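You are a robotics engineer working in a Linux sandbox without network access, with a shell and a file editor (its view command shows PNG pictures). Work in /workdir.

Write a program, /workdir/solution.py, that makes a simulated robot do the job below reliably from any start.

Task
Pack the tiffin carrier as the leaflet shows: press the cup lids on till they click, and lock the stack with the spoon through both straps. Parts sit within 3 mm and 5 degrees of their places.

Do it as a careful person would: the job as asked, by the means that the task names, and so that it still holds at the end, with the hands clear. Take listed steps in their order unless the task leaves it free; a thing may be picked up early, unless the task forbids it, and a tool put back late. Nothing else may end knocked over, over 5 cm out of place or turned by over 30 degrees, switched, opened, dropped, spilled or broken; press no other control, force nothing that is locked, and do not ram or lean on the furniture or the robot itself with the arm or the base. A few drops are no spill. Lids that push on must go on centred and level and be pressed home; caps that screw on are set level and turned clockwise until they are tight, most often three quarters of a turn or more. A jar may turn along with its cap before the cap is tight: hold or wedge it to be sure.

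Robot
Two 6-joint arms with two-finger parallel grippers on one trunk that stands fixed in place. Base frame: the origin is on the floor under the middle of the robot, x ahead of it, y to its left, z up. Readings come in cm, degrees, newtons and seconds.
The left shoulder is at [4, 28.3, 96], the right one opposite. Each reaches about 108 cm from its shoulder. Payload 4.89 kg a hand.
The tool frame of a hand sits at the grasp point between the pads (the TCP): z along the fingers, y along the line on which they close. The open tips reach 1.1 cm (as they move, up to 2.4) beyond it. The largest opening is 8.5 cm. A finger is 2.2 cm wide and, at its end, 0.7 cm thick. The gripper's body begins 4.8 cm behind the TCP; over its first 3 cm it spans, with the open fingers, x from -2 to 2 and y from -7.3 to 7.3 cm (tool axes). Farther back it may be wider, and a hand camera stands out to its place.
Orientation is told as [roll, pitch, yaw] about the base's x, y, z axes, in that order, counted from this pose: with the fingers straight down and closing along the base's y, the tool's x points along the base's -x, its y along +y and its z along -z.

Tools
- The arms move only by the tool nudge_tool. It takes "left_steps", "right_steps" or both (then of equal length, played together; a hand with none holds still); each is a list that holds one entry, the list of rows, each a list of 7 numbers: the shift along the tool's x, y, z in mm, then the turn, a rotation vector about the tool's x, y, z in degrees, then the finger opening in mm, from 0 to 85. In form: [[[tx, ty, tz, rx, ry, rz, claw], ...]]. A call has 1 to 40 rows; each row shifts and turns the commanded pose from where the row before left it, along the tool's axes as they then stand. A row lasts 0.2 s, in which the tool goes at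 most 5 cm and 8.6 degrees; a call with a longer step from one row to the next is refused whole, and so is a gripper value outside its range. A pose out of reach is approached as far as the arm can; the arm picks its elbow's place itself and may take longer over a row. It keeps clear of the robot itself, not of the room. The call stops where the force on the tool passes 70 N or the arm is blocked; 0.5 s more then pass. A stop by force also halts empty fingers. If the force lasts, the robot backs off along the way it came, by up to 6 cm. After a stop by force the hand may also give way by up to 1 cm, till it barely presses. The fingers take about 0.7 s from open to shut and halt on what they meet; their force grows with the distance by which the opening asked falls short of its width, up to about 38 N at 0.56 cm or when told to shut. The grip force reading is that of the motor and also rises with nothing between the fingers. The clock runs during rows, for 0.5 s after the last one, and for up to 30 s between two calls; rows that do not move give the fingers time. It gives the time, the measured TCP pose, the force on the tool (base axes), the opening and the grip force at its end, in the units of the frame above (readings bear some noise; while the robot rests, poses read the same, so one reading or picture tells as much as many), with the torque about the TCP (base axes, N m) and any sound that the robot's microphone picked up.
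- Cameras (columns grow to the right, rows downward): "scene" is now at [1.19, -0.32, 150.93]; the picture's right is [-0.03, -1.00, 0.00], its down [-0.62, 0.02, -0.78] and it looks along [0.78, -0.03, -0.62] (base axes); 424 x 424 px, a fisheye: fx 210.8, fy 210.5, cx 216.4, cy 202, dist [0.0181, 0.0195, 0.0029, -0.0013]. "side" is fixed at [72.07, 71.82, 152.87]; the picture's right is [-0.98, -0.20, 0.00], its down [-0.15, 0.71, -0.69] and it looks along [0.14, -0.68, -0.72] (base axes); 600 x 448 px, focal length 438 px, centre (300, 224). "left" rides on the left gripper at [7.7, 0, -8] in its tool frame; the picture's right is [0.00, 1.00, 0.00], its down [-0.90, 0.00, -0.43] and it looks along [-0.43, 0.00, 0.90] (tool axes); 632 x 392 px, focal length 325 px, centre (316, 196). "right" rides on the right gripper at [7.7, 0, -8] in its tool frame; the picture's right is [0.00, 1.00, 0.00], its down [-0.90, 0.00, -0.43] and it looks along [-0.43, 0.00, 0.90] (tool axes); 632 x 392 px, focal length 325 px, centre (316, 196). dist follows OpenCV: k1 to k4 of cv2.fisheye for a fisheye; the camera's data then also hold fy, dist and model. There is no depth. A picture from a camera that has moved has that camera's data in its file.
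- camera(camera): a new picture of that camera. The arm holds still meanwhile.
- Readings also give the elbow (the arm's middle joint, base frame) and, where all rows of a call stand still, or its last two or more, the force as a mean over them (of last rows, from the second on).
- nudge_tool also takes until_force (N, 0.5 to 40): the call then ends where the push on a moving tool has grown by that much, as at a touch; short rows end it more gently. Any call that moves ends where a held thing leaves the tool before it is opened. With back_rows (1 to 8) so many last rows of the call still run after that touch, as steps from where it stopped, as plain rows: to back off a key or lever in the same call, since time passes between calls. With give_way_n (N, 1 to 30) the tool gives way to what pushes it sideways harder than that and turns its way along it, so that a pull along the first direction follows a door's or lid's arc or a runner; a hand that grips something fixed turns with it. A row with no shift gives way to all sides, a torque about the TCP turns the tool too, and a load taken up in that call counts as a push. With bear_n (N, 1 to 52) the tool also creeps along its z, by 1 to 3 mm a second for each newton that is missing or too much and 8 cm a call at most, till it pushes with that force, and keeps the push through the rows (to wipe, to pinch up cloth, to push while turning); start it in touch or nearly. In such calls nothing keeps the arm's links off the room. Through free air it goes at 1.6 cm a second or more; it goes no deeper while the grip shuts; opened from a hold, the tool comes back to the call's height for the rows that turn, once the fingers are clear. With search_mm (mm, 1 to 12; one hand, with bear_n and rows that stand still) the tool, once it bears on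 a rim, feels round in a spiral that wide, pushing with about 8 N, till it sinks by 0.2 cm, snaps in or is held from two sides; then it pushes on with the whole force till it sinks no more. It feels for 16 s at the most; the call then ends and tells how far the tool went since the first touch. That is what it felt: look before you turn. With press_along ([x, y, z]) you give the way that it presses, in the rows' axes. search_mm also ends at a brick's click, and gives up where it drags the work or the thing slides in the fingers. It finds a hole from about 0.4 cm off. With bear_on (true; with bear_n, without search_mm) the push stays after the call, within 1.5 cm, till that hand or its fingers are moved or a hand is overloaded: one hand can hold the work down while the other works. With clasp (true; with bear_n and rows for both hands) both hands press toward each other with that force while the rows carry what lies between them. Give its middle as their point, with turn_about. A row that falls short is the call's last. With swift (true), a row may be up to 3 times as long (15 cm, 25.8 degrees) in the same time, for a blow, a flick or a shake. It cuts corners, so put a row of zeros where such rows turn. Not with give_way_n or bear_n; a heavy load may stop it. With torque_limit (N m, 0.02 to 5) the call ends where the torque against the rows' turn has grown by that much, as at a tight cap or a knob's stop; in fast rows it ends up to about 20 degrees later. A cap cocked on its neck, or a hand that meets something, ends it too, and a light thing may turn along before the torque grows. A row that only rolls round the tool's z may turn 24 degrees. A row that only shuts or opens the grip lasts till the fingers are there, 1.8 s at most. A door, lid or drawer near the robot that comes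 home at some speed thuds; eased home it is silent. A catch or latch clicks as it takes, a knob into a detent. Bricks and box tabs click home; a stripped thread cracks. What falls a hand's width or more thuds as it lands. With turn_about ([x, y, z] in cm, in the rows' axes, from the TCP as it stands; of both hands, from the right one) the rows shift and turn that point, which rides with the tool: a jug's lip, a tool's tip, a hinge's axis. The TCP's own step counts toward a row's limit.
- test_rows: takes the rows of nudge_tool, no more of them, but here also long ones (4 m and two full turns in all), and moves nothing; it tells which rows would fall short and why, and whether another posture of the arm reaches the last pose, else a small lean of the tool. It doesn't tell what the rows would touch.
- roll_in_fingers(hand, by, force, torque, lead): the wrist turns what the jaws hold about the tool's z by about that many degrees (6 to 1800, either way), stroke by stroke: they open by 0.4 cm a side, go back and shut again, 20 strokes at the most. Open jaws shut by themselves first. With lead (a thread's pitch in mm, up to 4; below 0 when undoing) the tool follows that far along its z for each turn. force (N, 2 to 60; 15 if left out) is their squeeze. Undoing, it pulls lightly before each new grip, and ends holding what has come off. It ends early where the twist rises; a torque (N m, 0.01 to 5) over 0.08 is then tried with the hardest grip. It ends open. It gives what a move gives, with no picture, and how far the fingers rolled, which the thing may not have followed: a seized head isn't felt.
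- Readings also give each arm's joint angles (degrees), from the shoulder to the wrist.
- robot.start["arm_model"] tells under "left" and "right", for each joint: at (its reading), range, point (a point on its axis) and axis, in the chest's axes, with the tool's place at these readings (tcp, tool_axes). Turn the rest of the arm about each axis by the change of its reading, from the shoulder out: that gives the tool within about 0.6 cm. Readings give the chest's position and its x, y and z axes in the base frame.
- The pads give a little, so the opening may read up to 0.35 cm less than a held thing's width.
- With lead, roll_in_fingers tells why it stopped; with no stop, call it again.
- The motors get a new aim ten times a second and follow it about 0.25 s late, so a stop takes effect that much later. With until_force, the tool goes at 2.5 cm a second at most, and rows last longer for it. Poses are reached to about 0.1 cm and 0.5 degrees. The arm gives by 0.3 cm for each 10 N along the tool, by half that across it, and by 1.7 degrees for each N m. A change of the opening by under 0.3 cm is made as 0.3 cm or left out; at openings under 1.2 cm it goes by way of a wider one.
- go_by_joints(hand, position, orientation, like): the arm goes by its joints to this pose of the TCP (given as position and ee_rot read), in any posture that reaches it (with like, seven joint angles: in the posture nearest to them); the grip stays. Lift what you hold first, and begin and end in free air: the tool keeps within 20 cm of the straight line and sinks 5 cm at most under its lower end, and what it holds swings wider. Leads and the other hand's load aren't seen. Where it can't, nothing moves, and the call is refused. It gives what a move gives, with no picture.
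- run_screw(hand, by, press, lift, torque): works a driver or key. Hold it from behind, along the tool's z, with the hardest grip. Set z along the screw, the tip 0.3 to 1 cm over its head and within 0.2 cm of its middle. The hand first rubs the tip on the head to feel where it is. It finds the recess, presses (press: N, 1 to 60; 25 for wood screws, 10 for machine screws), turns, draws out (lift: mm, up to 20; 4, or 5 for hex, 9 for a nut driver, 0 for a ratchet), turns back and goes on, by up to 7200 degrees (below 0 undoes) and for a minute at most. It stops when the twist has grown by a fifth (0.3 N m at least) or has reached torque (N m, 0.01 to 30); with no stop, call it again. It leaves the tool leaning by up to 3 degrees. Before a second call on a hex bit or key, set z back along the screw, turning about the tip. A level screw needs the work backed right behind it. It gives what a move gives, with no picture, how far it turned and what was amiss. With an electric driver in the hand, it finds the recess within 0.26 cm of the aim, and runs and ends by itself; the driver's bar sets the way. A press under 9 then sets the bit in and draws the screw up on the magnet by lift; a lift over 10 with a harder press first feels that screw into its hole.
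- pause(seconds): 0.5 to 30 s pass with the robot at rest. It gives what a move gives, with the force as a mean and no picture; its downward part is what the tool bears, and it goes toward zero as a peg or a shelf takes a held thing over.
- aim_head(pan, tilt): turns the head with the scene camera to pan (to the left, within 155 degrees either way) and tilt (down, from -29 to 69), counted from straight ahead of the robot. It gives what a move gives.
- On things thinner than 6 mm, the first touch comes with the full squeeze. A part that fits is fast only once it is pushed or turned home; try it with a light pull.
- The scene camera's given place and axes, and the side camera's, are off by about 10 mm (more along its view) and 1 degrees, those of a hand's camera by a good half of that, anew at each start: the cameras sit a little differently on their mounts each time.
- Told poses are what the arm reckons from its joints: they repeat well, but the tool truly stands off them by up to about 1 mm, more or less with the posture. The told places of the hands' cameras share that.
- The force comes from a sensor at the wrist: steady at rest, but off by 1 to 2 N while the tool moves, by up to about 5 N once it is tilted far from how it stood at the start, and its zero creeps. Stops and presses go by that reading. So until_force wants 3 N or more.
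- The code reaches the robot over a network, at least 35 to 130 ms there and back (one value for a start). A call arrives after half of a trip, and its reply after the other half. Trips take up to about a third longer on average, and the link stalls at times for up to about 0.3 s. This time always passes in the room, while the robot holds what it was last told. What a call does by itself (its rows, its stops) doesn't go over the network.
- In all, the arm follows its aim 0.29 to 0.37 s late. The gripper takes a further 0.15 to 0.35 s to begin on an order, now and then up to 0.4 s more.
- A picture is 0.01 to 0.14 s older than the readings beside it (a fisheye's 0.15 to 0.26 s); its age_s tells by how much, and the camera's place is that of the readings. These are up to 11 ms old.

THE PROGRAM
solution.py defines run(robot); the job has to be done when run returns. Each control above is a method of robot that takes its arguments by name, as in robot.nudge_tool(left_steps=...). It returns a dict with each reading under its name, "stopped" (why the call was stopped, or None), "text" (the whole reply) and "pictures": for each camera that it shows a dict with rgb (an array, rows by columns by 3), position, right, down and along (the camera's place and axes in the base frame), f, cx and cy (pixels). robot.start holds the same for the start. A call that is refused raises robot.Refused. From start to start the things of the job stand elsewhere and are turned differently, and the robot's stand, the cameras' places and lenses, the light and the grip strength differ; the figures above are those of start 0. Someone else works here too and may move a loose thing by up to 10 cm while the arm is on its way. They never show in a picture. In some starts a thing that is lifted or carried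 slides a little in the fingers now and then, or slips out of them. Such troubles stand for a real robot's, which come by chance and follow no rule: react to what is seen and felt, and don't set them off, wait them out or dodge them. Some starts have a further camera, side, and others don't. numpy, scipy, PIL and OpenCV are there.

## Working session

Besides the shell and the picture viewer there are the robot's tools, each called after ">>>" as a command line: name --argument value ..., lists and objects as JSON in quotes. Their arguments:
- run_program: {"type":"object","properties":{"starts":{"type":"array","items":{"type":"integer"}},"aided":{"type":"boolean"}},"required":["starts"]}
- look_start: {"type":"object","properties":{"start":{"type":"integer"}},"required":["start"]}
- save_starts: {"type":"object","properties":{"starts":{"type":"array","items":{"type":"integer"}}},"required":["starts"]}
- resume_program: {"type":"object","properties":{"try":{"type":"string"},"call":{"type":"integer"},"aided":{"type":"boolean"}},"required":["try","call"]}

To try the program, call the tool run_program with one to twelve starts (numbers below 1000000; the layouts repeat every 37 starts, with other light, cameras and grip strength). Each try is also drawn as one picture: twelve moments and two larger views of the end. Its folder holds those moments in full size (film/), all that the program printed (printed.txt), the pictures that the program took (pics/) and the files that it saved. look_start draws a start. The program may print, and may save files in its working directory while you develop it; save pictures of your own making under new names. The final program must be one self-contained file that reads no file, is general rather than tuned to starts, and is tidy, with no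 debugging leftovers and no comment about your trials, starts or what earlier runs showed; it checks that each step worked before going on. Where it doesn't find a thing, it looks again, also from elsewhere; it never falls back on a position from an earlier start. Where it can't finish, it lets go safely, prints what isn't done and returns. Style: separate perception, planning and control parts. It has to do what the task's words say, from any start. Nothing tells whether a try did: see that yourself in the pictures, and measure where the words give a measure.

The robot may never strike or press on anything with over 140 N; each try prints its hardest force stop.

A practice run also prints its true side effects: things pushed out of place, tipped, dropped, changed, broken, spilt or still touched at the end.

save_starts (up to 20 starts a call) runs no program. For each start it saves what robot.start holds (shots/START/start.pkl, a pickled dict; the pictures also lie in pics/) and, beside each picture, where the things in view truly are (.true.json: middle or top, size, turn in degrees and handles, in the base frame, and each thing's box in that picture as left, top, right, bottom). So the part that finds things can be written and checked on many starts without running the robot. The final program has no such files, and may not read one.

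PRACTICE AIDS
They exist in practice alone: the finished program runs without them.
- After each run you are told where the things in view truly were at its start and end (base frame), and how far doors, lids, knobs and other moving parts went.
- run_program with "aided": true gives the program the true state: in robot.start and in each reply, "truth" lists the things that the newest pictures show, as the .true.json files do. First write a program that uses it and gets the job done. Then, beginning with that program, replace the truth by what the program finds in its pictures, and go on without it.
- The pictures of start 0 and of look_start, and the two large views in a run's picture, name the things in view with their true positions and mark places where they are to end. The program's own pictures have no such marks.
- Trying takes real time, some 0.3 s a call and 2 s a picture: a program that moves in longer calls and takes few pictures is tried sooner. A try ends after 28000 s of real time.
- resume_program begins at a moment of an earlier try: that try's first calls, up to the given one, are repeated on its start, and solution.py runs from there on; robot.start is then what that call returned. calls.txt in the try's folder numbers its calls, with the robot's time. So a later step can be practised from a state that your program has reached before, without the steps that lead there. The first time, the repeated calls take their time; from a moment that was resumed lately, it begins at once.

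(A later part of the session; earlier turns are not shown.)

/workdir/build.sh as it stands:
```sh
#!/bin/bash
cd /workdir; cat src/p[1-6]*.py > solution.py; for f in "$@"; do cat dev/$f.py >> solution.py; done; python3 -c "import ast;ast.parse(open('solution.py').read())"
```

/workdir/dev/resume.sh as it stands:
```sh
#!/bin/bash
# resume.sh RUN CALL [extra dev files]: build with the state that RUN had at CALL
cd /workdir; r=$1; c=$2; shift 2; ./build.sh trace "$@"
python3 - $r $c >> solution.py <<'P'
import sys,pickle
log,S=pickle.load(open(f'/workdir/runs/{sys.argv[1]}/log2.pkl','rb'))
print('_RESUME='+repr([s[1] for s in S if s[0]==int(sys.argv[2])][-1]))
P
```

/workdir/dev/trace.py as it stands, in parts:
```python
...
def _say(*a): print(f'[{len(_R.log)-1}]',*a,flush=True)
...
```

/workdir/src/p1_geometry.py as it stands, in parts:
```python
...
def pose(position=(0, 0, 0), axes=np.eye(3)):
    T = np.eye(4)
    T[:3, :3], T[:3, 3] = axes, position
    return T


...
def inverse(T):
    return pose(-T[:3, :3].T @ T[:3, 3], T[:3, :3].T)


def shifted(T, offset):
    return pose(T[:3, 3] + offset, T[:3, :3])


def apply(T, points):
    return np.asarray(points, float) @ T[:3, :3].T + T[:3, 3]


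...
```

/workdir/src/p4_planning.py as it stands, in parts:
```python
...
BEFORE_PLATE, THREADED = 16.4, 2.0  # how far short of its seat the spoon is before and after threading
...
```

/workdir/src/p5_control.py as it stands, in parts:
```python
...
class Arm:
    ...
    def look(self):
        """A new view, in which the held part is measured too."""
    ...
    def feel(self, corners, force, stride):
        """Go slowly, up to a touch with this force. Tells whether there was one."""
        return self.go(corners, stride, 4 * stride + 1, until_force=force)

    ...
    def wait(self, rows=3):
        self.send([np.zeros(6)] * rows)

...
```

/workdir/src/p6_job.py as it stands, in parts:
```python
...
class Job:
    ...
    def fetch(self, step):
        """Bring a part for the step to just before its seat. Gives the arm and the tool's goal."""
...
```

```bash
cd /workdir; cat src/p1_geometry.py src/p2_models.py; cat dev/trace.py
```

```text
"""Pack the tiffin carrier as its leaflet shows and lock it with the spoon.

The file has six parts: geometry, models of the things and of the robot, perception, planning,
control, and the job that ties them together. Lengths are in cm, angles in degrees, forces in
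newtons. A pose is a 4 x 4 matrix.
"""
import functools
import itertools
from dataclasses import dataclass, field, replace

import cv2
import numpy as np
from scipy.spatial.transform import Rotation

# ======================================================================================
# Geometry
# ======================================================================================

X, Y, UP = np.eye(3)
FINGERS_DOWN = np.diag([-1.0, 1.0, -1.0])


def norm(v):
    return np.linalg.norm(v, axis=-1)


def unit(v):
    v = np.asarray(v, float)
    return v / (norm(v)[..., None] + 1e-12)


def heading(angle):
    """Level unit vector(s) at this angle from x."""
    a = np.radians(angle)
    return np.stack([np.cos(a), np.sin(a), np.zeros_like(a)], -1)


def bearing(v):
    return np.degrees(np.arctan2(v[1], v[0]))


def wrapped(angle, period=360):
    return (angle + period / 2) % period - period / 2


def angle_between(a, b):
    return np.degrees(np.arccos(np.clip(unit(a) @ unit(b), -1, 1)))


def rotation(vector):
    return Rotation.from_rotvec(vector, degrees=True).as_matrix()


def rotation_vector(matrix):
    return Rotation.from_matrix(matrix).as_rotvec(degrees=True)


def pose(position=(0, 0, 0), axes=np.eye(3)):
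    T = np.eye(4)
    T[:3, :3], T[:3, 3] = axes, position
    return T


def turned(axis, angle):
    return pose(axes=rotation(unit(axis) * angle))


def level_pose(position, yaw=0.0):
    return pose(position) @ turned(UP, yaw)


def inverse(T):
    return pose(-T[:3, :3].T @ T[:3, 3], T[:3, :3].T)


def shifted(T, offset):
    return pose(T[:3, 3] + offset, T[:3, :3])


def apply(T, points):
    return np.asarray(points, float) @ T[:3, :3].T + T[:3, 3]


def place_of(T):
    return T[:3, 3]


def yaw_of(T):
    return bearing(T[:3, 0])


def tilt_of(T):
    return angle_between(T[:3, 2], UP)


def aligned(T, axis):
    """T, turned about its origin by the least that brings its z onto the axis."""
    swing = unit(np.cross(T[:3, 2], axis)) * angle_between(T[:3, 2], axis)
    return pose(place_of(T), rotation(swing) @ T[:3, :3])


def nudged(T, step):
    """T after a shift along and a turn about its own axes, given as six numbers."""
    return T @ pose(step[:3], rotation(step[3:]))


def step_of(T):
    return np.append(place_of(T), rotation_vector(T[:3, :3]))


def between(A, B, share):
    swing = rotation_vector(A[:3, :3].T @ B[:3, :3])
    position = (1 - share) * place_of(A) + share * place_of(B)
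    return pose(position, A[:3, :3] @ rotation(share * swing))


def grid(*axes):
    return np.stack(np.meshgrid(*axes, indexing="ij"), -1)


# ======================================================================================
# Models: the parts and the robot
# ======================================================================================

TABLE_HEIGHT = 74.0
BOARD_SIZE, BOARD_THICKNESS, BOARD_SPACING = 31.0, 1.6, 61.0
SKIN = 0.04  # solids are this much smaller when they hide things, so that their own edges show


@dataclass
class Ring:
    """A solid of revolution between two radii and two heights."""
    inner: float
    outer: float
    low: float
    high: float
    frame: np.ndarray = field(default_factory=pose)

    def hides(self, eye, points):
        start = apply(inverse(self.frame), eye)
        ray = (points - eye) @ self.frame[:3, :3]
        ends = (np.array([[self.low + SKIN], [self.high - SKIN]]) - start[2]) / (ray[:, 2] + 1e-9)
        enter, leave = np.maximum(ends.min(0), 0), np.minimum(ends.max(0), 1)
        nearest = np.clip(-(ray[:, :2] @ start[:2]) / (norm(ray[:, :2]) ** 2 + 1e-9), enter, leave)
        radius = norm(start[:2] + np.array([nearest, enter, leave])[..., None] * ray[:, :2])
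        outside_bore = radius[1:].max(0) > self.inner + SKIN
        return (enter < leave) & (radius[0] < self.outer - SKIN) & outside_bore

    def surface(self):
        rims = [(self.outer, z) for z in steps(self.low, self.high, 0.7)]
        rims += [(r, self.high) for r in steps(self.inner, self.outer, 0.7)[:-1]]
        circles = [r * heading(steps(0, 360, 25 / max(r, 0.3))) + z * UP for r, z in rims]
        return apply(self.frame, np.vstack(circles))

    def distance(self, points):
        local = apply(inverse(self.frame), points)
        radius, height = norm(local[:, :2]), local[:, 2]
        sideways = np.maximum(radius - self.outer, (self.inner or -np.inf) - radius)
        return signed_length(np.column_stack([sideways, np.maximum(self.low - height, height - self.high)]))


@dataclass
class Box:
    low: tuple
    high: tuple
    frame: np.ndarray = field(default_factory=pose)

    def hides(self, eye, points):
        start = apply(inverse(self.frame), eye)
        ray = (points - eye) @ self.frame[:3, :3]
        ends = (np.add([[self.low], [self.high]], [[[SKIN]], [[-SKIN]]]) - start) / (ray + 1e-9)
        return np.maximum(ends.min(0).max(1), 0) < np.minimum(ends.max(0).min(1), 1)

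    def surface(self):
        points = grid(*(steps(a, b, 0.7) for a, b in zip(self.low, self.high)))
        return apply(self.frame, points.reshape(-1, 3))

    def distance(self, points):
        local = apply(inverse(self.frame), points)
        return signed_length(np.maximum(self.low - local, local - self.high))


def signed_length(excess):
    """Distance from a box, given how far beyond its faces a point is; below 0 inside."""
    return norm(np.maximum(excess, 0)) + np.minimum(excess.max(-1), 0)


def steps(first, last, longest):
    return np.linspace(first, last, int(np.ceil(abs(last - first) / longest - 1e-9)) + 1)


# An edge is an array of samples: a point, the edge's direction there, and a radius. Where the
# radius isn't zero, the edge is the outline of a round body with the point on its axis.

def edge(points, directions, radius=0.0):
    directions = np.broadcast_to(unit(directions), points.shape)
    return np.column_stack([points, directions, np.full(len(points), radius)])


def circle(radius, height, count=None):
    count = count or int(16 + 7 * radius)
    angles = np.arange(count) * 360 / count
    return edge(radius * heading(angles) + height * UP, heading(angles + 90))


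def line(start, end, spacing=0.5, radius=0.0):
    start, run = np.array(start, float), np.subtract(end, start)
    count = max(1, round(norm(run) / spacing))
    return edge(start + np.outer((np.arange(count) + 0.5) / count, run), run, radius)


def polyline(corners, spacing=0.5):
    return np.vstack([line(a, b, spacing) for a, b in zip(corners, corners[1:])])


def rectangle(x0, x1, y0, y1, z, spacing=0.5):
    return polyline([(x0, y0, z), (x1, y0, z), (x1, y1, z), (x0, y1, z), (x0, y0, z)], spacing)


def outline(start, end, radius, spacing=0.5):
    return np.vstack([line(start, end, spacing, radius), line(end, start, spacing, radius)])


def bead(radius, height, thickness):
    """Both outlines of a rolled rim."""
    core = circle(radius, height)
    return np.vstack([edge(core[:, :3], sign * core[:, 3:6], thickness) for sign in (-1, 1)])


def moved(T, samples):
    return np.column_stack([apply(T, samples[:, :3]), samples[:, 3:6] @ T[:3, :3].T, samples[:, 6]])


class Shape:
    """A kind of part. Its origin lies under its middle, level with its foot."""

    def __init__(self, name, edges, solids, period=0, leans=(), rests=(0, BOARD_THICKNESS),
                 patch=None, food=False, doubts=(), least_score=0.35):
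        self.name, self.edges, self.solids = name, np.vstack(edges), solids
        self.period = period  # turn about z after which it looks the same; 0 if it is round
        self.leans = leans  # tilts at which it rests when it hangs over a board's edge
        self.rests = rests  # heights over the table at which it may lie level
        self.patch, self.food = patch, food  # a circle on its top, and whether that shows food or steel
        self.doubts = doubts  # moves that hardly change how it looks from afar
        self.least_score = least_score  # that a find must have to be believed
        self.surface = np.vstack([solid.surface() for solid in solids])
        self.height = self.surface[:, 2].max()
        self.radius = norm(self.surface[:, :2]).max()
        self.size = np.hypot(self.radius, self.height / 2)


def tin_shape(name, height, floor):
    """An open tin with a rounded rim; floor is the radius and height of what is seen inside it."""
    edges = [bead(5.96, height - 0.14, 0.15), circle(*floor), circle(6.08, 0.5),
             outline(0.5 * UP, (height - 0.3) * UP, 6.08)]
    return Shape(name, edges, [Ring(5.8, 6.1, 0.5, height - 0.14), Ring(5.9, 6.02, 0.5, height),
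                                Ring(0, 5.8, 0, floor[1])],
                 leans=[15], patch=circle(3, floor[1]), food=floor[1] > 1, least_score=0.45)


def cup_shape():
    edges = [circle(2.35, 3), circle(2.04, 3), circle(2.35, 0), outline(0 * UP, 3 * UP, 2.35)]
    return Shape("cup", edges, [Ring(2.04, 2.35, 0, 3), Ring(0, 2.04, 0, 1.8)], leans=[25, 38],
                 patch=circle(0.8, 1.9), food=True)


def lid_shape():
    edges = [circle(2.46, 0.7), circle(0.48, 2.2, 12),
             outline(1.0 * UP, 2.0 * UP, 0.7, 0.3), circle(0.7, 1.95, 12)]
    solids = [Ring(0, 1.9, 0, 0.5), Ring(0, 2.45, 0.5, 0.72), Ring(0, 0.7, 0.72, 1.97),
              Ring(0, 0.5, 1.9, 2.2)]
    return Shape("lid", edges, solids, leans=[25, 38, 51], patch=circle(1.7, 0.75))


def divider_shape():
    edges, solids = [circle(0.6, 3.6, 12), outline(2 * UP, 3.6 * UP, 0.63, 0.4)], [Ring(0, 0.63, 0, 3.6)]
    for angle, y in itertools.product((90, 210, 330), (-0.12, 0.12)):
        side = polyline([(0.7, y, 2), (5.65, y, 2), (5.65, y, 0), (0.7, y, 0)])
        edges.append(moved(turned(UP, angle), side))
    solids += [Box((0, -0.12, 0), (5.65, 0.12, 2), turned(UP, angle)) for angle in (90, 210, 330)]
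    return Shape("divider", edges, solids, period=120, leans=[20])


def dumpling_shape():
    edges = [edge(np.tile(1.8 * UP, (40, 1)), heading(np.arange(40) * 9.0), 1.95)]
    solids = [Ring(0, 0.7, 0, 3.6), Ring(0, 1.5, 0.65, 2.95), Ring(0, 1.85, 1.3, 2.3)]
    return Shape("dumpling", edges, solids, patch=circle(0.7, 3.6), food=True)


def frame_shape():
    edges = [circle(6.27, 0.95), circle(5.82, 0.95), circle(6.25, 0)]
    solids = [Ring(0, 6.25, 0, 0.4), Ring(5.82, 6.25, 0, 0.95)]
    for sign in (-1, 1):
        for x in (6.25 * sign, 6.55 * sign):
            edges.append(polyline([(x, -1, 1), (x, -1, 17.9), (x, -0.55, 18.5), (x, 0.55, 18.5),
                                   (x, 1, 17.9), (x, 1, 1)], 0.7))
        solids.append(Box((6.4 * sign - 0.15, -1, 0), (6.4 * sign + 0.15, 1, 18.5)))
    return Shape("frame", edges, solids, period=180, rests=[0],
                 doubts=[turned(UP, angle) for angle in range(0, 180, 4)], least_score=0.42)


def handle_shape():
    along_x = pose([0, 0, 4.7]) @ turned(Y, 90)
    edges = [rectangle(-7.4, 7.4, -1.7, 1.7, 0.3), outline((-3, 0, 4.7), (3, 0, 4.7), 0.8),
             *(rectangle(x - 0.22, x + 0.22, -1.15, 1.15, 0.3) for x in (-6.4, 6.4))]
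    solids = [Box((-7.4, -1.7, 0), (7.4, 1.7, 0.3)), Ring(0, 0.8, -3, 3, along_x)]
    return Shape("handle", edges, solids, period=180, rests=(0, 1.6, 2.4), least_score=0.5)


def spoon_shape():
    angles = np.linspace(-150, 150, 24)
    bowl = edge(heading(angles) * [2.13, 1.6, 0] + [8.62, 0, 0.3], heading(angles + 90) * [2.13, 1.6, 0])
    stem = polyline([(6.4, -0.5, 0.3), (-9.55, -0.5, 0.3), (-10.75, -0.2, 0.3), (-10.75, 0.2, 0.3),
                     (-9.55, 0.5, 0.3), (6.4, 0.5, 0.3)])
    solids = [Box((-10.75, -0.5, 0), (6.5, 0.5, 0.3)), Ring(0, 1.6, 0, 0.3, pose([8.62, 0, 0]))]
    return Shape("spoon", [stem, bowl], solids, period=360, rests=(0.2, 1.8, 2.8), least_score=0.58,
                 doubts=[level_pose(shift * X, yaw) for shift in steps(-6, 6, 0.5) for yaw in (0, 180)])


def board_shape(depth, width):
    x, y = depth / 2, width / 2
    board = Shape("board", [rectangle(-x, x, -y, y, BOARD_THICKNESS, 1.0)],
                  [Box((-x, -y, 1.5), (x, y, BOARD_THICKNESS))], period=180, rests=[0],
                  doubts=[pose(shift * way) for shift in steps(-3, 3, 0.4) for way in (X, Y)])
    board.surface = rectangle(-x, x, -y, y, BOARD_THICKNESS)[:, :3]
    return board


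def joined(name, base, top, seat, **options):
    """The shape of base with top fixed to it at the pose seat."""
    solids = [replace(solid, frame=seat @ solid.frame) for solid in top.solids]
    return Shape(name, [base.edges, moved(seat, top.edges)], [*base.solids, *solids], **options)


FRAME, CUP, LID, DIVIDER = frame_shape(), cup_shape(), lid_shape(), divider_shape()
DUMPLING, HANDLE, SPOON = dumpling_shape(), handle_shape(), spoon_shape()
DEEP_TIN = tin_shape("deep tin", 6.0, (5.7, 0.45))
BREAD_TIN = tin_shape("flatbread tin", 3.6, (5.56, 1.1))
COVER = tin_shape("cover", 2.0, (5.7, 0.45))
LID_SEAT = pose(2.55 * UP)
THREADED_SPOON = spoon_shape()  # held by its bowl, not by its stem
CLOSED_CUP = joined("closed cup", CUP, LID, LID_SEAT)
BOARDS = board_shape(32.4, 30), board_shape(30, 30)


@dataclass(eq=False)
class Part:
    shape: Shape
    pose: np.ndarray
    score: float = 0.0  # how well the pictures bore this pose out, from 0 to 1
    redness: float = 0.0  # of a cup's relish

    @property
    def place(self):
        return place_of(self.pose)

    @property
    def middle(self):
        return apply(self.pose, self.shape.height / 2 * UP)

    @property
    def surface(self):
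        return apply(self.pose, self.shape.surface)

    def hides(self, eye, points):
        back = inverse(self.pose)
        eye, points = apply(back, eye), apply(back, points)
        return np.any([solid.hides(eye, points) for solid in self.shape.solids], axis=0)


# The robot. MOUNT is the pose of a hand's camera in the tool frame.

ARM_BASE = {"left": np.array([6.0, 42.0, 96.0]), "right": np.array([6.0, -42.0, 96.0])}
MOUNT = pose([7.7, 0, -8]) @ turned(Y, -25.486) @ turned(UP, 90)
WIDE_OPEN = 8.5
LONGEST_REACH, WIDEST_ROLL, WRIST_RADIUS = 79.3, 168, 7.0


def fingertip(width):
    """How far the fingertips reach beyond the TCP at this opening."""
    return np.sqrt(5.75 ** 2 - (width / 2 - 0.57) ** 2) - 3.3


def finger_boxes(width):
    """Boxes round the finger on the +y side: half its size in x, then its span in y and z."""
    inner, tip, share = width / 2, fingertip(width), width / WIDE_OPEN
    knee_y, knee_z = 6.3 + share, -6.35 - 2.4 * share
    boxes = [(half, inner, inner + thickness, tip - far, tip - near) for half, thickness, near, far in (
        (1.1, 0.73, 0, 3.8), (0.7, 1.28, 0.65, 4.6), (1.25, 1.05, 3.82, 5.8), (1.25, 1.33, 4.1, 5.8),
        (1.2, 2.85, 4.4, 5.8), (1.2, 3.1, 4.7, 5.8))]
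    boxes += [(1.6, 0, max(inner + 0.9, 1.6), -8.5, tip - 5.7), (1.95, 0, max(inner, 2.0), -8.5, -5.2)]
    for k in range(3):
        boxes.append((1.25 + 0.05 * k, 0, np.interp(k + 1, (0, 3), (inner + 3.1, knee_y)),
                      knee_z - 1.2, np.interp(k, (0, 3), (tip - 4.9, knee_z + 0.9))))
    return [((-x, y0, z0), (x, y1, z1)) for x, y0, y1, z0, z1 in boxes]


@functools.cache
def hand_boxes(width):
    """Low and high corners of boxes round the +y half of the hand, with its camera and wrist."""
    body = [((-3, 0, -10), (3, 3.8, -5.2)), ((-3.8, 0, -22), (3.8, 2.2, -9)),
            ((-2.2, 0, -22), (2.2, 3.8, -9)), ((-3.1, 0, -22), (3.1, 3.1, -9)),
            ((6.6, 0, -12), (9.5, 1.5, -8.8)), ((3, 0, -13.2), (7, 1, -10.5)),
            ((-5.5, 0, -12.5), (-3, 1.65, -8.6))]
    return np.moveaxis(np.array(finger_boxes(width) + body, float), 1, 0)


@functools.cache
def hand_corners(width):
    half = np.vstack([grid(*zip(low, high)).reshape(-1, 3) for low, high in zip(*hand_boxes(width))])
    return np.vstack([half, half * [1, -1, 1]])


@dataclass
class Posture:
    reach: float  # from the shoulder to the forearm's end
    roll: float  # of the last joint
    swing: float  # of the first joint
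    wrist: np.ndarray  # middles of balls that enclose the wrist and the forearm's end

    @property
    def possible(self):
        return self.reach < LONGEST_REACH and abs(self.roll) < WIDEST_ROLL


def posture(side, tool):
    """How the arm stands, elbow up, with its tool at this pose."""
    offset = 13.4 if side == "right" else -13.4
    wrist = place_of(tool) - 24.2 * tool[:3, 2]
    outward = wrist - ARM_BASE[side]
    swing = bearing(outward) - np.degrees(np.arcsin(np.clip(offset / norm(outward[:2]), -1, 1)))
    across = heading(swing + 90)
    link = unit(np.cross(tool[:3, 2], across))
    forearm_end = wrist - 10 * link - offset * across
    roll = np.degrees(np.arctan2(tool[:3, 1] @ link, -tool[:3, 0] @ link))
    balls = np.array([wrist, wrist - 10 * link, forearm_end])
    return Posture(norm(forearm_end - ARM_BASE[side]), roll, swing, balls)


def pad_edges(width):
    """The edges of the pads that the hand's camera sees, and a step to the bright side of each."""
    face, tip = width / 2, fingertip(width)
    near, far, root = face + 0.15, face + 0.68, tip - 3.79
    edges = [(line((1.1, near, root), (1.1, near, tip - 0.5), 0.2), Y),
             (line((1.1, far, root), (1.1, far, tip - 1.3), 0.2), -Y),
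             (line((1.1, near + 0.1, root), (1.1, far - 0.1, root), 0.04), UP),
             (line((-1.1, face, root), (-1.1, face, tip - 0.5), 0.2), -X),
             (line((-0.6, face, tip), (0.6, face, tip), 0.08), UP)]
    samples = np.vstack([samples for samples, _ in edges])
    brighter = np.vstack([np.tile(0.1 * way, (len(samples), 1)) for samples, way in edges])
    mirror = np.diag([1.0, -1.0, 1.0, 1.0])
    return np.vstack([samples, moved(mirror, samples)]), np.vstack([brighter, apply(mirror, brighter)])


# ---- dev only
import time as _t, traceback as _tb, contextlib as _cl, pickle as _pk
np.set_printoptions(precision=2,suppress=True,linewidth=220)
_NAMES={'frame':'tiffin frame','stack':'tiffin frame','spoon':'locking spoon','lid':'relish cup lid','cover':'tiffin cover','divider':'tiffin divider','dumpling':'fried dumpling','deep tin':'deep tiffin tin','flatbread tin':'flatbread tin','cup':'relish cup','closed cup':'relish cup','handle':'tiffin handle'}
THREADED_SPOON.name='threaded spoon'; _NAMES['threaded spoon']='locking spoon'
_SHAPES={v.name:v for v in list(globals().values()) if isinstance(v,Shape)}
_RESUME=None
class _Rec:
    def __init__(s,robot):
        s._r=robot; s.start=robot.start; s.Refused=robot.Refused; s.log=[('start',{},robot.start)]; s.truth=robot.start.get('truth') or []; s.t0=_t.time(); s.time=0
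    def __getattr__(s,n):
        f=getattr(s._r,n)
        def g(**kw):
            r=f(**kw); s.time=r.get('time_s',s.time)
            if r.get('truth') and n=='camera': s.truth=r['truth']
            q=dict(r); q['pictures']={k:{**p,'rgb':None} for k,p in r.get('pictures',{}).items()}
            s.log.append((n,kw,q))
            if r.get('stopped') and 'by as much as was asked' not in r['stopped'] or r.get('heard'): _say('   REPLY',(r.get('stopped') or '')[:130],r.get('heard',''))
            return r
        return g
def _say(*a): print(f'[{len(_R.log)-1}]',*a,flush=True)
def _true(part,truth=None):
    c=[t for t in (truth or _R.truth) if t['name']==_NAMES.get(part.shape.name)]
    if not c: return None
    t=min(c,key=lambda t:norm(np.array(t['centre'])-part.middle)); c=np.array(t['centre'],float); c[2]-=t['size'][2]/2
    if 'spoon' in part.shape.name: c[2]+=.5
    if part.shape is DIVIDER: c=c-1.35*heading(t['yaw']+90)
    return c,t['yaw'],t['tilt']
def _err(part):
    t=_true(part); s=f'{part.shape.name} s{part.score:.2f} tilt {tilt_of(part.pose):.1f}'
    if t is None or norm(part.place-t[0])>4: return s+f' at {part.place}'
    per=part.shape.period or (180 if part.shape.name=='stack' else 0)
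    return s+f'/{t[2]} err {part.place-t[0]}'+(f' yaw {wrapped(yaw_of(part.pose)-t[1],per):.1f}' if per else '')
def _wrap(cls,name,before=None,after=None):
    f=getattr(cls,name,None)
    if f is None: return
    def g(s,*a,**k):
        m=before(s,*a,**k) if before else None
        r=f(s,*a,**k)
        if after: after(s,r,m,*a,**k)
        return r
    setattr(cls,name,g)
def _state(j):
    sc=j.scene; P=lambda p:(p.shape.name,p.pose.tolist(),float(p.score),float(p.redness))
    _S.append((len(_R.log)-1,dict(boards=[b.pose.tolist() for b in sc.boards],loose=[P(p) for p in sc.loose],stack=sc.stack and sc.stack.pose.tolist(),packed={s.name:P(p) for s,p in sc.packed.items()},done=[s.name for s in sc.done],
        arms={k:(a.lens.correction.tolist(),float(a.lens.zoom),a.bias.tolist(),float(a.claw)) for k,a in j.arms.items()},ready=j.ready,busy=j.busy.side),{k:(a.lens.correction,a.lens.zoom) for k,a in j.arms.items()}))
    _pk.dump((_R.log,_S),open('log2.pkl','wb'))
def _restore(j,r,m,robot):
    d=_RESUME
    if not d: return
    ST={s.name:s for s in STEPS}; P=lambda t:Part(_SHAPES[t[0]],np.array(t[1]),t[2],t[3])
    j.scene=sc=Scene([Part(b,np.array(T)) for b,T in zip(BOARDS,d['boards'])]); sc.loose=[P(t) for t in d['loose']]; sc.frame_missing=False
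    sc.done=[ST[n] for n in d['done']]; sc.packed={ST[n]:P(t) for n,t in d['packed'].items()}
    if d['stack']:
        sc.stack=Part(FRAME,np.array(d['stack']))
        for s in sc.done[1:]:
            if s.shape.radius>6: sc.stack.shape=joined('stack',sc.stack.shape,s.shape,s.seat)
    for k,(c,z,b,claw) in d['arms'].items():
        a=j.arms[k]; a.lens.correction,a.lens.zoom,a.bias,a.claw=np.array(c),z,np.array(b),claw; a.read(robot.start)
    j.ready,j.busy=d['ready'],j.arms[d['busy']]
_S=[]
def _insp(j,r,m,*a):
    sc=j.scene; t0=_true(sc.stack)
    for st,p in sc.packed.items():
        e=inverse(sc.stack.pose@st.seat)@p.pose; t=_true(p); tr=''
        if t and t0:
            F=level_pose(t0[0],yaw_of(sc.stack.pose)+wrapped(t0[1]-yaw_of(sc.stack.pose),180)); tr=f'true {apply(inverse(F@st.seat),t[0])} {t[2]}'
        _say(f'  SEAT {st.name} s{p.score:.2f} off {place_of(e)} tilt {tilt_of(e):.1f} yaw {wrapped(yaw_of(e),p.shape.period or .001):.1f} misfit {misfit(p,sc.seat_of(st)):.2f}',tr)
_wrap(Job,'__init__',after=_restore)
_wrap(Job,'survey',after=lambda j,r,m:_say('survey missing',[s.name for s in j.scene.missing()],[round(float(b.score),2) for b in j.scene.boards],'\n   ',{k:(step_of(a.lens.correction),round(float(a.lens.zoom),2)) for k,a in j.arms.items()},'\n   ',' '.join(f'{p.shape.name}:{p.score:.2f}/{tilt_of(p.pose):.0f}' for p in j.scene.loose)))
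_wrap(Job,'grasp',before=lambda j,p,plan:_say(f'PICK {p.shape.name} {p.place} {plan.side} slant {180-tilt_of(plan.grasp):.0f} merit {plan.merit:.2f} t={_t.time()-_R.t0:.0f} sim={_R.time:.0f}'))
_wrap(Job,'follow',after=lambda j,r,m,p,v,*a:_say('   follow',len(v),r,_err(p)) if len(v)<3 or not r else None)
_wrap(Job,'follow_stack',after=lambda j,r,m,v,*a,**k:_say('   stack',len(v),_err(j.scene.stack)))
_wrap(Arm,'look',before=lambda a:a.held and a.held.pose.copy(),after=lambda a,v,m:a.held and _say('   held',_err(v.held),'moved',step_of(a.held.pose@inverse(m))))
_wrap(Arm,'lower',after=lambda a,r,m,goal,*k:_say(f'   lowered {r:.2f} miss {a.place-place_of(goal)} F {a.force} w {a.width}'))
_wrap(Job,'inspect',after=_insp)
_wrap(Job,'take_stock',after=lambda j,r,m:(_state(j),_say('  stock')))
_wrap(Job,'look_over',before=lambda j,spot,t:_say('look over',spot,[s.name for s in j.scene.missing()]),after=lambda j,r,m,*a:_say('   now missing',[s.name for s in j.scene.missing()],_err(j.scene.loose[-1]) if j.scene.loose else ''))
_run=run
def run(robot):
    global _R
    _R=_Rec(robot)
    with open('out.txt','w') as f, _cl.redirect_stdout(f):
        try: _run(_R)
        except Exception: print(_tb.format_exc())
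        _say(f'END t={_t.time()-_R.t0:.0f} cpu={_t.process_time():.0f} sim={_R.time:.0f}')
    _pk.dump((_R.log,_S),open('log2.pkl','wb'))
    print(''.join(l for l in open('out.txt') if l.startswith(('Setback','Stopped','The carrier','Traceback')))[-600:])
```

```bash
cd /workdir; ls runs | tail -20; for s in 3 6 7; do echo == $s; tail -14 runs/022_start$s/out.txt | cut -c1-200; done; ls dev; cat dev/tr.sh; cat dev/show.py; cat dev/calls.py
```

```text
018_start8
019_start2
019_start6
020_start6
021_start0
021_start2
021_start6
021_start7
022_start0
022_start1
022_start10
022_start2
022_start22
022_start3
022_start36
022_start4
022_start5
022_start6
022_start7
022_start8
== 3
[832] PICK handle [ 87.39 -27.04  76.43] right slant 0 merit 1.65 t=1727 sim=1821
[834]    follow 1 True handle s0.83 tilt 0.4/0 err [-0.03  0.06  0.11] yaw 0.1
[836]    follow 2 True handle s0.84 tilt 0.2/0 err [-0.03  0.07  0.13] yaw 0.1
[843]    held handle s0.65 tilt 0.7/1 err [-0.    0.08  0.06] yaw -0.0 moved [ 0.01 -0.01  0.02 -0.48 -0.06  0.11]
[843]    stack 1 stack s0.54 tilt 0.0/0 err [ 0.04 -0.07  0.05] yaw -0.2
[846]    held handle s0.63 tilt 0.3/0 err [0.01 0.06 0.13] yaw -0.3 moved [-0.02 -0.    0.   -0.18  0.18 -0.15]
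[846]    stack 2 stack s0.56 tilt 0.0/0 err [ 0.04 -0.07  0.05] yaw -0.2
[849]    lowered 0.10 miss [-0.01  0.04  0.1 ] F [-0.2  0.8  1.3] w 1.68
[859]    stack 3 stack s0.56 tilt 0.0/0 err [ 0.08 -0.01  0.05] yaw -0.3
[859]   SEAT handle s0.72 off [ 0.06 -0.03 -0.03] tilt 0.3 yaw -0.0 misfit 0.23 true [0.1  0.   0.05] 0
[859]   stock
[859]   stock
Stopped: no spoon yet. Not done: spoon
[861] END t=1785 cpu=119 sim=1882
== 6
[562] PICK handle [ 86.54 -26.19  76.4 ] right slant 0 merit 1.65 t=1142 sim=1276
[565]    follow 1 True handle s0.72 tilt 0.4/0 err [ 0.06 -0.01  0.08] yaw -0.1
[567]    follow 2 True handle s0.74 tilt 0.1/0 err [ 0.03 -0.    0.09] yaw -0.1
[574]    held handle s0.62 tilt 0.6/0 err [0.01 0.05 0.08] yaw -0.5 moved [-0.03  0.   -0.05  0.04  0.7   0.14]
[574]    stack 1 stack s0.52 tilt 0.0/0 err [-0.09  0.11  0.05] yaw 0.7
[577]    held handle s0.62 tilt 0.3/1 err [0.07 0.11 0.01] yaw -0.5 moved [-0.    0.   -0.    0.06 -0.01  0.01]
[577]    stack 2 stack s0.54 tilt 0.0/0 err [-0.08  0.1   0.05] yaw 0.7
[580]    lowered 0.17 miss [ 0.05 -0.02  0.17] F [ 1.4  0.1 -0.3] w 1.68
[590]    stack 3 stack s0.53 tilt 0.0/0 err [-0.06  0.16  0.05] yaw -0.2
[590]   SEAT handle s0.67 off [0.1  0.03 0.04] tilt 0.4 yaw 0.6 misfit 0.33 true [-0.   -0.1   0.05] 0
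[590]   stock
[590]   stock
Stopped: no spoon yet. Not done: spoon
[592] END t=1185 cpu=106 sim=1335
== 7
[718] PICK handle [ 87.61 -26.46  76.27] right slant 0 merit 1.65 t=1391 sim=1595
[721]    follow 1 True handle s0.76 tilt 0.2/0 err [ 0.08  0.04 -0.05] yaw 0.0
[723]    follow 2 True handle s0.77 tilt 0.1/0 err [ 0.06  0.03 -0.01] yaw 0.0
[730]    held handle s0.67 tilt 0.6/0 err [ 0.13  0.04 -0.05] yaw 0.0 moved [-0.07 -0.    0.09  0.3   0.27  0.07]
[730]    stack 1 stack s0.53 tilt 0.0/0 err [ 0.15 -0.11  0.05] yaw 0.3
[733]    held handle s0.63 tilt 0.3/0 err [ 0.07 -0.03 -0.09] yaw 0.1 moved [-0.02  0.    0.05  0.06  0.21  0.05]
[733]    stack 2 stack s0.55 tilt 0.0/0 err [ 0.17 -0.11  0.05] yaw 0.3
[736]    lowered -0.14 miss [-0.08  0.01 -0.14] F [-0.2  0.8  0.2] w 1.69
[746]    stack 3 stack s0.52 tilt 0.0/0 err [ 0.17 -0.04  0.05] yaw 1.1
[746]   SEAT handle s0.75 off [ 0.05 -0.05 -0.14] tilt 0.3 yaw -0.7 misfit 0.37 true [ 0.1  -0.    0.05] 0
[746]   stock
[746]   stock
Stopped: no spoon yet. Not done: spoon
[748] END t=1441 cpu=112 sim=1656
boards_part.py
calib_test.py
calls.py
cam.py
data.py
data2.py
e1.py
e2.py
e3.py
e4.py
e5.py
e6.py
ed.py
lib0.py
lib1.py
lows.py
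mont.py
o.sh
prof.py
rec.py
resume.sh
show.py
slips.py
survey.py
t_boards.py
t_cal2.py
t_calib.py
t_find.py
t_hand.py
t_hand2.py
t_held.py
t_plan.py
tr.sh
trace.py
wrap.py
zoom.py
#!/bin/bash
awk -v a=$2 -v b=$3 '{ if (match($0,/^\[[0-9]+\]/)) n=substr($0,2,RLENGTH-2)+0; if (n>=a && n<=b) print }' /workdir/runs/$1/out.txt | grep -vE "stock|stack 1${4:+|$4}" | sed -E 's/ +/ /g; s/the force on the tool changed.*(snap)/\1/' | cut -c1-140
# show.py RUN i j k ... : hand views with the true parts drawn on them
exec(open('/workdir/dev/data2.py').read())
run='/workdir/runs/'+sys.argv[1]; log,S,idx,view=load2(run)
raw='raw' in sys.argv; ims=[]
for a in sys.argv[2:]:
    if a=='raw': continue
    v=view(min(idx,key=lambda i:abs(i-int(a)))); im=draw(v,[] if raw else v.truth)
    cv2.putText(im,str(v.index),(5,20),0,.6,(0,255,255),2); ims.append(im)
while len(ims)%2: ims.append(0*ims[0])
cv2.imwrite('/workdir/pics/m1.png',np.vstack([np.hstack(ims[i:i+2]) for i in range(0,len(ims),2)]))
import sys,pickle
log,S=pickle.load(open(f'/workdir/runs/{sys.argv[1]}/log2.pkl','rb'))
for rg in sys.argv[2:]:
    a,b=map(int,rg.split('-'))
    for i in range(a,min(b+1,len(log))):
        n,kw,r=log[i]
        if n=='nudge_tool':
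            s='right' if 'right_steps' in kw else 'left'; rows=kw[s+'_steps'][0]
            print(i,s[0],len(rows),'uf',kw.get('until_force'),'claw %.1f'%rows[-1][6],'t',r['time_s'],r[s+'_position'],r[s+'_ee_rot'],'F',r.get(s+'_mean force',r[s+'_wrist_force']),'T',r[s+'_torque'],'w',r[s+'_gripper_width'],'gf',r[s+'_grip_force'],(r['stopped'] or '')[8:70],r.get('heard',''))
        elif n=='camera': print(i,'camera')
    print()
```

```bash
cd /workdir; cat dev/data2.py; cat > dev/e7.py <<'E'


def _lock(self, step):
    arm, goal = self.fetch(step)
    sc = self.scene
    def show(tag):
        tip = apply(inverse(sc.stack.pose) @ arm.pose @ arm.held.pose, [[-10.75, 0, 0], [4.1, 0, 0]])
        r = _R.log[-1][2]
        Tq = np.array(r.get(arm.side + '_torque', [0, 0, 0]))
        _say(tag, 'tip', tip[0], 'grip', tip[1], 'F', arm.force @ sc.stack.pose[:3, :3], 'T', Tq @ sc.stack.pose[:3, :3], 'w', arm.width)
    arm.wait(4); show('base')
    axis = sc.stack.pose[:3, 0]
    for s in (15.6, 15.0, 14.4, 13.5, 12, 8, 4, 2.8, 2.3, 2.0):
        hit = arm.feel([shifted(goal, (s - THREADED) * axis)], 3.0, 0.1 if s > 13.4 or s < 3 else 0.4)
        arm.wait(4); show(f's={s} {hit}')
        if s in (15.6, 14.4, 8, 2.8, 2.0):
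            v = arm.look(); _say([ (t['name'], t['centre'], t['yaw'], t['tilt']) for t in _R.truth if t['name'] in ('locking spoon', 'tiffin frame', 'tiffin handle')])
        if hit: break
    raise SystemExit
Job.lock = _lock
_run0 = _run
def _run(r):
    try: _run0(r)
    except SystemExit: pass
E
dev/resume.sh 022_start6 590 e7
```

```text
exec(open('/workdir/dev/data.py').read())
def load2(run):
    """views of a traced run, with the lenses as they were calibrated"""
    log,S=pickle.load(open(run+'/log2.pkl','rb')); lens={k:Lens() for k in ARM_BASE}
    for k in lens: lens[k].correction,lens[k].zoom=S[-1][2][k]
    files=sorted(f for f in glob.glob(run+'/pics/*.png') if not f.split('/')[-1].startswith('000'))
    idx=[i for i,(n,kw,r) in enumerate(log) if n=='camera']; F=dict(zip(idx,files))
    def view(i):
        n,kw,r=log[i]; k=kw['camera']; last=next(q for _,_,q in log[i::-1] if 'right_position' in q)
        p=dict(r['pictures'][k]); p['rgb']=cv2.imread(F[i])[:,:,::-1]; assert k in F[i]
        v=View(p,lens[k],last[k+'_gripper_width']); v.index=i; v.side=k; v.file=F[i]; v.truth=[true_part(t) for t in r.get('truth') or []]; return v
    return log,S,idx,view
SHAPES={v.name:v for v in list(globals().values()) if isinstance(v,Shape)}
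ST={s.name:s for s in STEPS}
def scene_at(S,call):
    d=[s[1] for s in S if s[0]<=call][-1]; P=lambda t:Part(SHAPES[t[0]],np.array(t[1]),t[2],t[3])
    sc=Scene([Part(b,np.array(T)) for b,T in zip(BOARDS,d['boards'])]); sc.loose=[P(t) for t in d['loose']]; sc.frame_missing=False
    sc.done=[ST[n] for n in d['done']]; sc.packed={ST[n]:P(t) for n,t in d['packed'].items()}
    if d['stack']:
        sc.stack=Part(FRAME,np.array(d['stack']))
        for s in sc.done[1:]:
            if s.shape.radius>6: sc.stack.shape=joined('stack',sc.stack.shape,s.shape,s.seat)
    return sc
```

>>> resume_program --try "022_start6" --call 590 --aided true

```text
start 6: the program ran to its end; ended at 1472 s after 81 calls; force stops 0; side effects: tiffin spoon is still touched; picture: runs/023_start6/film.png
truly, at the start (base frame, cm): tiffin frame middle [75.9, -6.5, 83.2], turned -54.0 degrees; deep tiffin tin middle [69.5, 13.8, 78.6], turned 151.0 degrees; tiffin cover middle [65.5, 41.8, 76.6], turned -159.0 degrees; flatbread tin middle [83.3, 42.0, 77.4], turned -164.0 degrees; relish cup middle [64.9, -21.5, 77.1], turned 91.0 degrees; tiffin divider middle [83.9, -41.1, 77.4], turned 1.0 degrees; fried dumpling middle [79.8, -20.8, 77.4], turned 91.0 degrees; relish cup middle [65.0, -29.3, 77.1], turned 91.0 degrees; deep tiffin tin middle [85.6, 11.8, 78.3], turned -179.0 degrees; fried dumpling middle [79.9, -27.6, 77.4], turned 131.0 degrees; tiffin handle middle [86.5, -26.2, 79.1], turned -89.0 degrees; relish cup middle [70.7, -38.1, 77.1], turned 33.0 degrees; fried dumpling middle [80.0, -34.4, 77.4], turned 171.0 degrees; locking spoon middle [92.3, -29.6, 76.7], turned -89.0 degrees; relish cup lid middle [72.6, -21.4, 76.7], turned 91.0 degrees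; relish cup lid middle [72.7, -29.2, 76.7], turned 91.0 degrees
truly, at the end (base frame, cm): tiffin frame middle [69.2, -4.7, 83.2], turned -89.0 degrees; deep tiffin tin middle [69.1, -4.7, 77.4], turned 99.0 degrees; tiffin cover middle [69.0, -4.6, 89.5], turned 150.0 degrees; flatbread tin middle [69.1, -4.7, 87.2], turned 154.0 degrees; relish cup middle [72.2, -4.7, 76.4], turned 67.0 degrees; tiffin divider middle [68.5, -3.5, 82.2], turned 30.0 degrees; fried dumpling middle [65.9, -4.7, 82.2], turned 90.0 degrees; relish cup middle [67.6, -1.9, 76.4], turned 31.0 degrees; deep tiffin tin middle [69.2, -4.7, 82.9], turned 79.0 degrees; fried dumpling middle [70.8, -1.8, 82.2], turned 161.0 degrees; tiffin handle middle [69.2, -4.6, 93.3], turned -89.0 degrees; relish cup middle [67.5, -7.4, 76.4], turned 102.0 degrees; fried dumpling middle [70.9, -7.6, 82.2], turned 150.0 degrees; locking spoon middle [69.2, -22.9, 90.7], turned -89.0 degrees; relish cup lid middle [67.5, -7.4, 78.6], turned 130.0 degrees; relish cup lid middle [67.6, -1.9, 78.6], turned 71.0 degrees
Setback: the hand touched something.
Setback: there is no clear way.
Setback: the hand touched something.
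```

```bash
cd /workdir; cut -c1-260 runs/023_start6/out.txt; ls runs/023_start6/pics | tail -30; python3 dev/calls.py 023_start6 1-30 | cut -c1-220
```

```text
[0]   stock
[0] PICK spoon [ 92.36 -29.48  76.74] right slant 24 merit -0.21 t=0 sim=0
[2]    follow 1 True spoon s0.64 tilt 3.3/0 err [ 0.03  0.21 -0.11] yaw -0.1
[4]    follow 2 True spoon s0.70 tilt 3.4/0 err [ 0.03  0.26 -0.19] yaw -0.1
Setback: the hand touched something.
[13]    stack 3 stack s0.52 tilt 0.0/0 err [-0.06  0.11  0.05] yaw 0.4
[13] look over [ 92.16 -34.36  78.9 ] []
[23]    now missing [] spoon s0.71 tilt 2.9/0 err [ 0.02  0.07 -0.01] yaw -0.3
[23]   stock
[23] PICK spoon [ 92.32 -29.53  76.79] right slant 22 merit -0.11 t=25 sim=1374
Setback: there is no clear way.
[29]    stack 3 stack s0.52 tilt 0.0/0 err [-0.09  0.1   0.05] yaw 0.5
[29] look over [ 93.56 -39.49  97.09] []
[39]    now missing [] spoon s0.70 tilt 3.5/0 err [ 0.    0.09 -0.09] yaw -0.2
[39]   stock
[39] PICK spoon [ 92.3  -29.51  76.71] right slant 24 merit -0.21 t=39 sim=1401
[41]    follow 1 True spoon s0.69 tilt 3.5/0 err [ 0.01  0.19 -0.13] yaw -0.2
[43]    follow 2 True spoon s0.72 tilt 3.5/0 err [ 0.02  0.23 -0.2 ] yaw -0.2
Setback: the hand touched something.
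[52]    stack 3 stack s0.52 tilt 0.0/0 err [-0.06  0.1   0.05] yaw 0.4
[52] look over [ 92.17 -34.33  78.84] []
[62]    now missing [] spoon s0.69 tilt 1.3/0 err [ 0.03  0.08 -0.05] yaw -0.2
[62]   stock
[62] PICK spoon [ 92.33 -29.52  76.75] right slant 22 merit -0.11 t=61 sim=1442
[64]    follow 1 True spoon s0.62 tilt 1.3/0 err [ 0.03  0.21 -0.11] yaw -0.2
[66]    follow 2 True spoon s0.68 tilt 1.2/0 err [ 0.03  0.24 -0.18] yaw -0.1
[72]    held spoon s0.55 tilt 0.9/1 err [0.08 0.25 0.07] yaw -0.2 moved [ 0.12 -0.01 -0.04  0.28 -1.   -0.26]
[72]    stack 1 stack s0.26 tilt 0.0/0 err [ 0.13 -0.05  0.05] yaw 0.4
[75]    held spoon s0.55 tilt 0.4/2 err [0.04 0.28 0.07] yaw 0.3 moved [-0.    0.    0.01  0.24 -0.52 -0.1 ]
[75]    stack 2 stack s0.43 tilt 0.0/0 err [-0.02  0.06  0.05] yaw 0.4
[76] base tip [ 8.04  0.14 16.83] grip [22.89  0.11 16.75] F [ 0.    0.3  -1.66] T [-0.02  0.1   0.02] w 1.01
[78] s=15.6 False tip [ 7.09 -0.1  16.82] grip [21.94 -0.01 16.87] F [ 0.62  0.29 -1.94] T [-0.08  0.17  0.03] w 1.01
[79]    held spoon s0.55 tilt 0.5/2 err [0.08 0.36 0.13] yaw -0.1 moved [-0.01  0.01 -0.01  0.21 -0.34 -0.22]
[79] [('tiffin frame', [69.2, -4.8, 83.2], -90.0, 0), ('tiffin handle', [69.1, -4.7, 93.3], -90.0, 0), ('locking spoon', [69.2, -22.9, 90.7], -89.0, 2)]
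[81] s=15.0 True tip [ 7.01 -0.13 16.93] grip [21.86 -0.02 16.92] F [ 0.07  0.61 -2.01] T [-0.06  0.08  0.04] w 1.01
[81] END t=84 cpu=3 sim=1472
689_right.json
689_right.png
691_right.json
691_right.png
696_right.json
696_right.png
698_right.json
698_right.png
700_right.json
700_right.png
702_right.json
702_right.png
704_right.json
704_right.png
706_right.json
706_right.png
708_right.json
708_right.png
710_right.json
710_right.png
712_right.json
712_right.png
715_right.json
715_right.png
721_right.json
721_right.png
724_right.json
724_right.png
728_right.json
728_right.png
1 r 25 uf None claw 20.0 t 1336.0 [91.75, -36.81, 87.81] [-7.1, -22.1, 93.3] F [-0.07, 0.73, -1.26] T [0.01, -0.01, -0.01] w 2.04 gf 0.0  
2 camera
3 r 15 uf 6.0 claw 20.0 t 1339.8 [92.26, -34.45, 82.2] [-7.6, -22.2, 94.0] F [0.1, 0.48, -1.03] T [0.07, -0.04, -0.01] w 2.04 gf 0.1  
4 camera
5 r 10 uf 6.0 claw 20.0 t 1342.4 [92.17, -34.46, 79.0] [-7.1, -22.1, 93.3] F [0.0, 3.18, 3.0] T [0.01, -0.02, -0.03] w 2.04 gf 0.2 in row 10 (right hand): the force on the tool changed by as mu 
6 r 9 uf 9.0 claw 20.0 t 1344.9 [92.38, -34.5, 82.11] [-7.1, -22.1, 93.3] F [0.05, 0.94, -1.62] T [-0.02, 0.0, -0.03] w 2.04 gf 0.0  
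7 r 15 uf 9.0 claw 20.0 t 1348.6 [91.73, -36.75, 87.65] [-7.1, -22.1, 93.8] F [0.26, 0.61, -1.48] T [0.07, -0.04, -0.03] w 2.04 gf 0.1  
8 r 11 uf None claw 85.0 t 1351.5 [71.57, -7.32, 100.57] [-0.4, -0.2, 135.0] F [-0.38, -0.29, -0.23] T [0.05, 0.0, -0.01] w 8.53 gf 0.1  
9 camera
10 r 16 uf None claw 85.0 t 1355.6 [65.86, -5.92, 100.55] [-0.2, -0.2, 20.5] F [0.11, -0.26, -0.33] T [0.06, -0.01, 0.0] w 8.53 gf 0.0  
11 camera
12 r 16 uf None claw 85.0 t 1359.6 [69.46, -1.23, 100.52] [-0.1, -0.1, -94.9] F [-0.48, -0.45, -0.27] T [0.05, -0.12, 0.0] w 8.53 gf 0.0  
13 camera
14 r 11 uf None claw 85.0 t 1362.6 [94.12, -30.64, 97.46] [4.9, 7.8, -143.7] F [-0.08, -0.11, 0.06] T [-0.09, -0.11, -0.02] w 8.53 gf 0.0  
15 camera
16 r 11 uf None claw 85.0 t 1365.6 [90.29, -27.76, 96.76] [-0.3, 0.1, -73.7] F [-0.01, -0.85, -0.31] T [0.14, 0.0, 0.01] w 8.53 gf 0.0  
17 camera
18 r 11 uf None claw 85.0 t 1368.6 [85.26, -33.89, 96.79] [0.1, 0.1, -3.9] F [0.14, -0.31, -0.53] T [0.06, 0.08, 0.0] w 8.53 gf 0.1  
19 camera
20 r 11 uf None claw 85.0 t 1371.6 [89.32, -40.76, 96.8] [-0.4, -0.2, 66.3] F [-0.14, -0.14, -0.31] T [-0.05, -0.03, 0.0] w 8.53 gf 0.0  
21 camera
22 r 11 uf None claw 85.0 t 1374.5 [93.6, -39.54, 97.16] [-6.7, 5.9, 135.8] F [-0.42, 0.31, -0.14] T [-0.04, -0.14, -0.02] w 8.53 gf 0.0  
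23 camera
24 r 11 uf None claw 85.0 t 1377.7 [71.54, -7.3, 100.56] [-0.1, 0.1, 135.3] F [-0.29, 0.29, -0.2] T [0.03, 0.0, 0.0] w 8.53 gf 0.0  
25 camera
26 r 16 uf None claw 85.0 t 1381.8 [65.93, -5.99, 100.57] [-0.2, 0.0, 20.1] F [0.11, -0.21, -0.49] T [-0.01, -0.01, 0.0] w 8.53 gf 0.1  
27 camera
28 r 16 uf None claw 85.0 t 1385.7 [69.39, -1.24, 100.55] [-0.4, 0.0, -94.9] F [-0.1, -0.37, -0.47] T [0.0, -0.07, 0.01] w 8.53 gf 0.1  
29 camera
30 r 12 uf None claw 85.0 t 1389.0 [94.64, -35.83, 97.7] [6.7, 10.3, -146.5] F [0.21, 0.04, 0.37] T [-0.05, -0.1, -0.03] w 8.53 gf 0.0  
```

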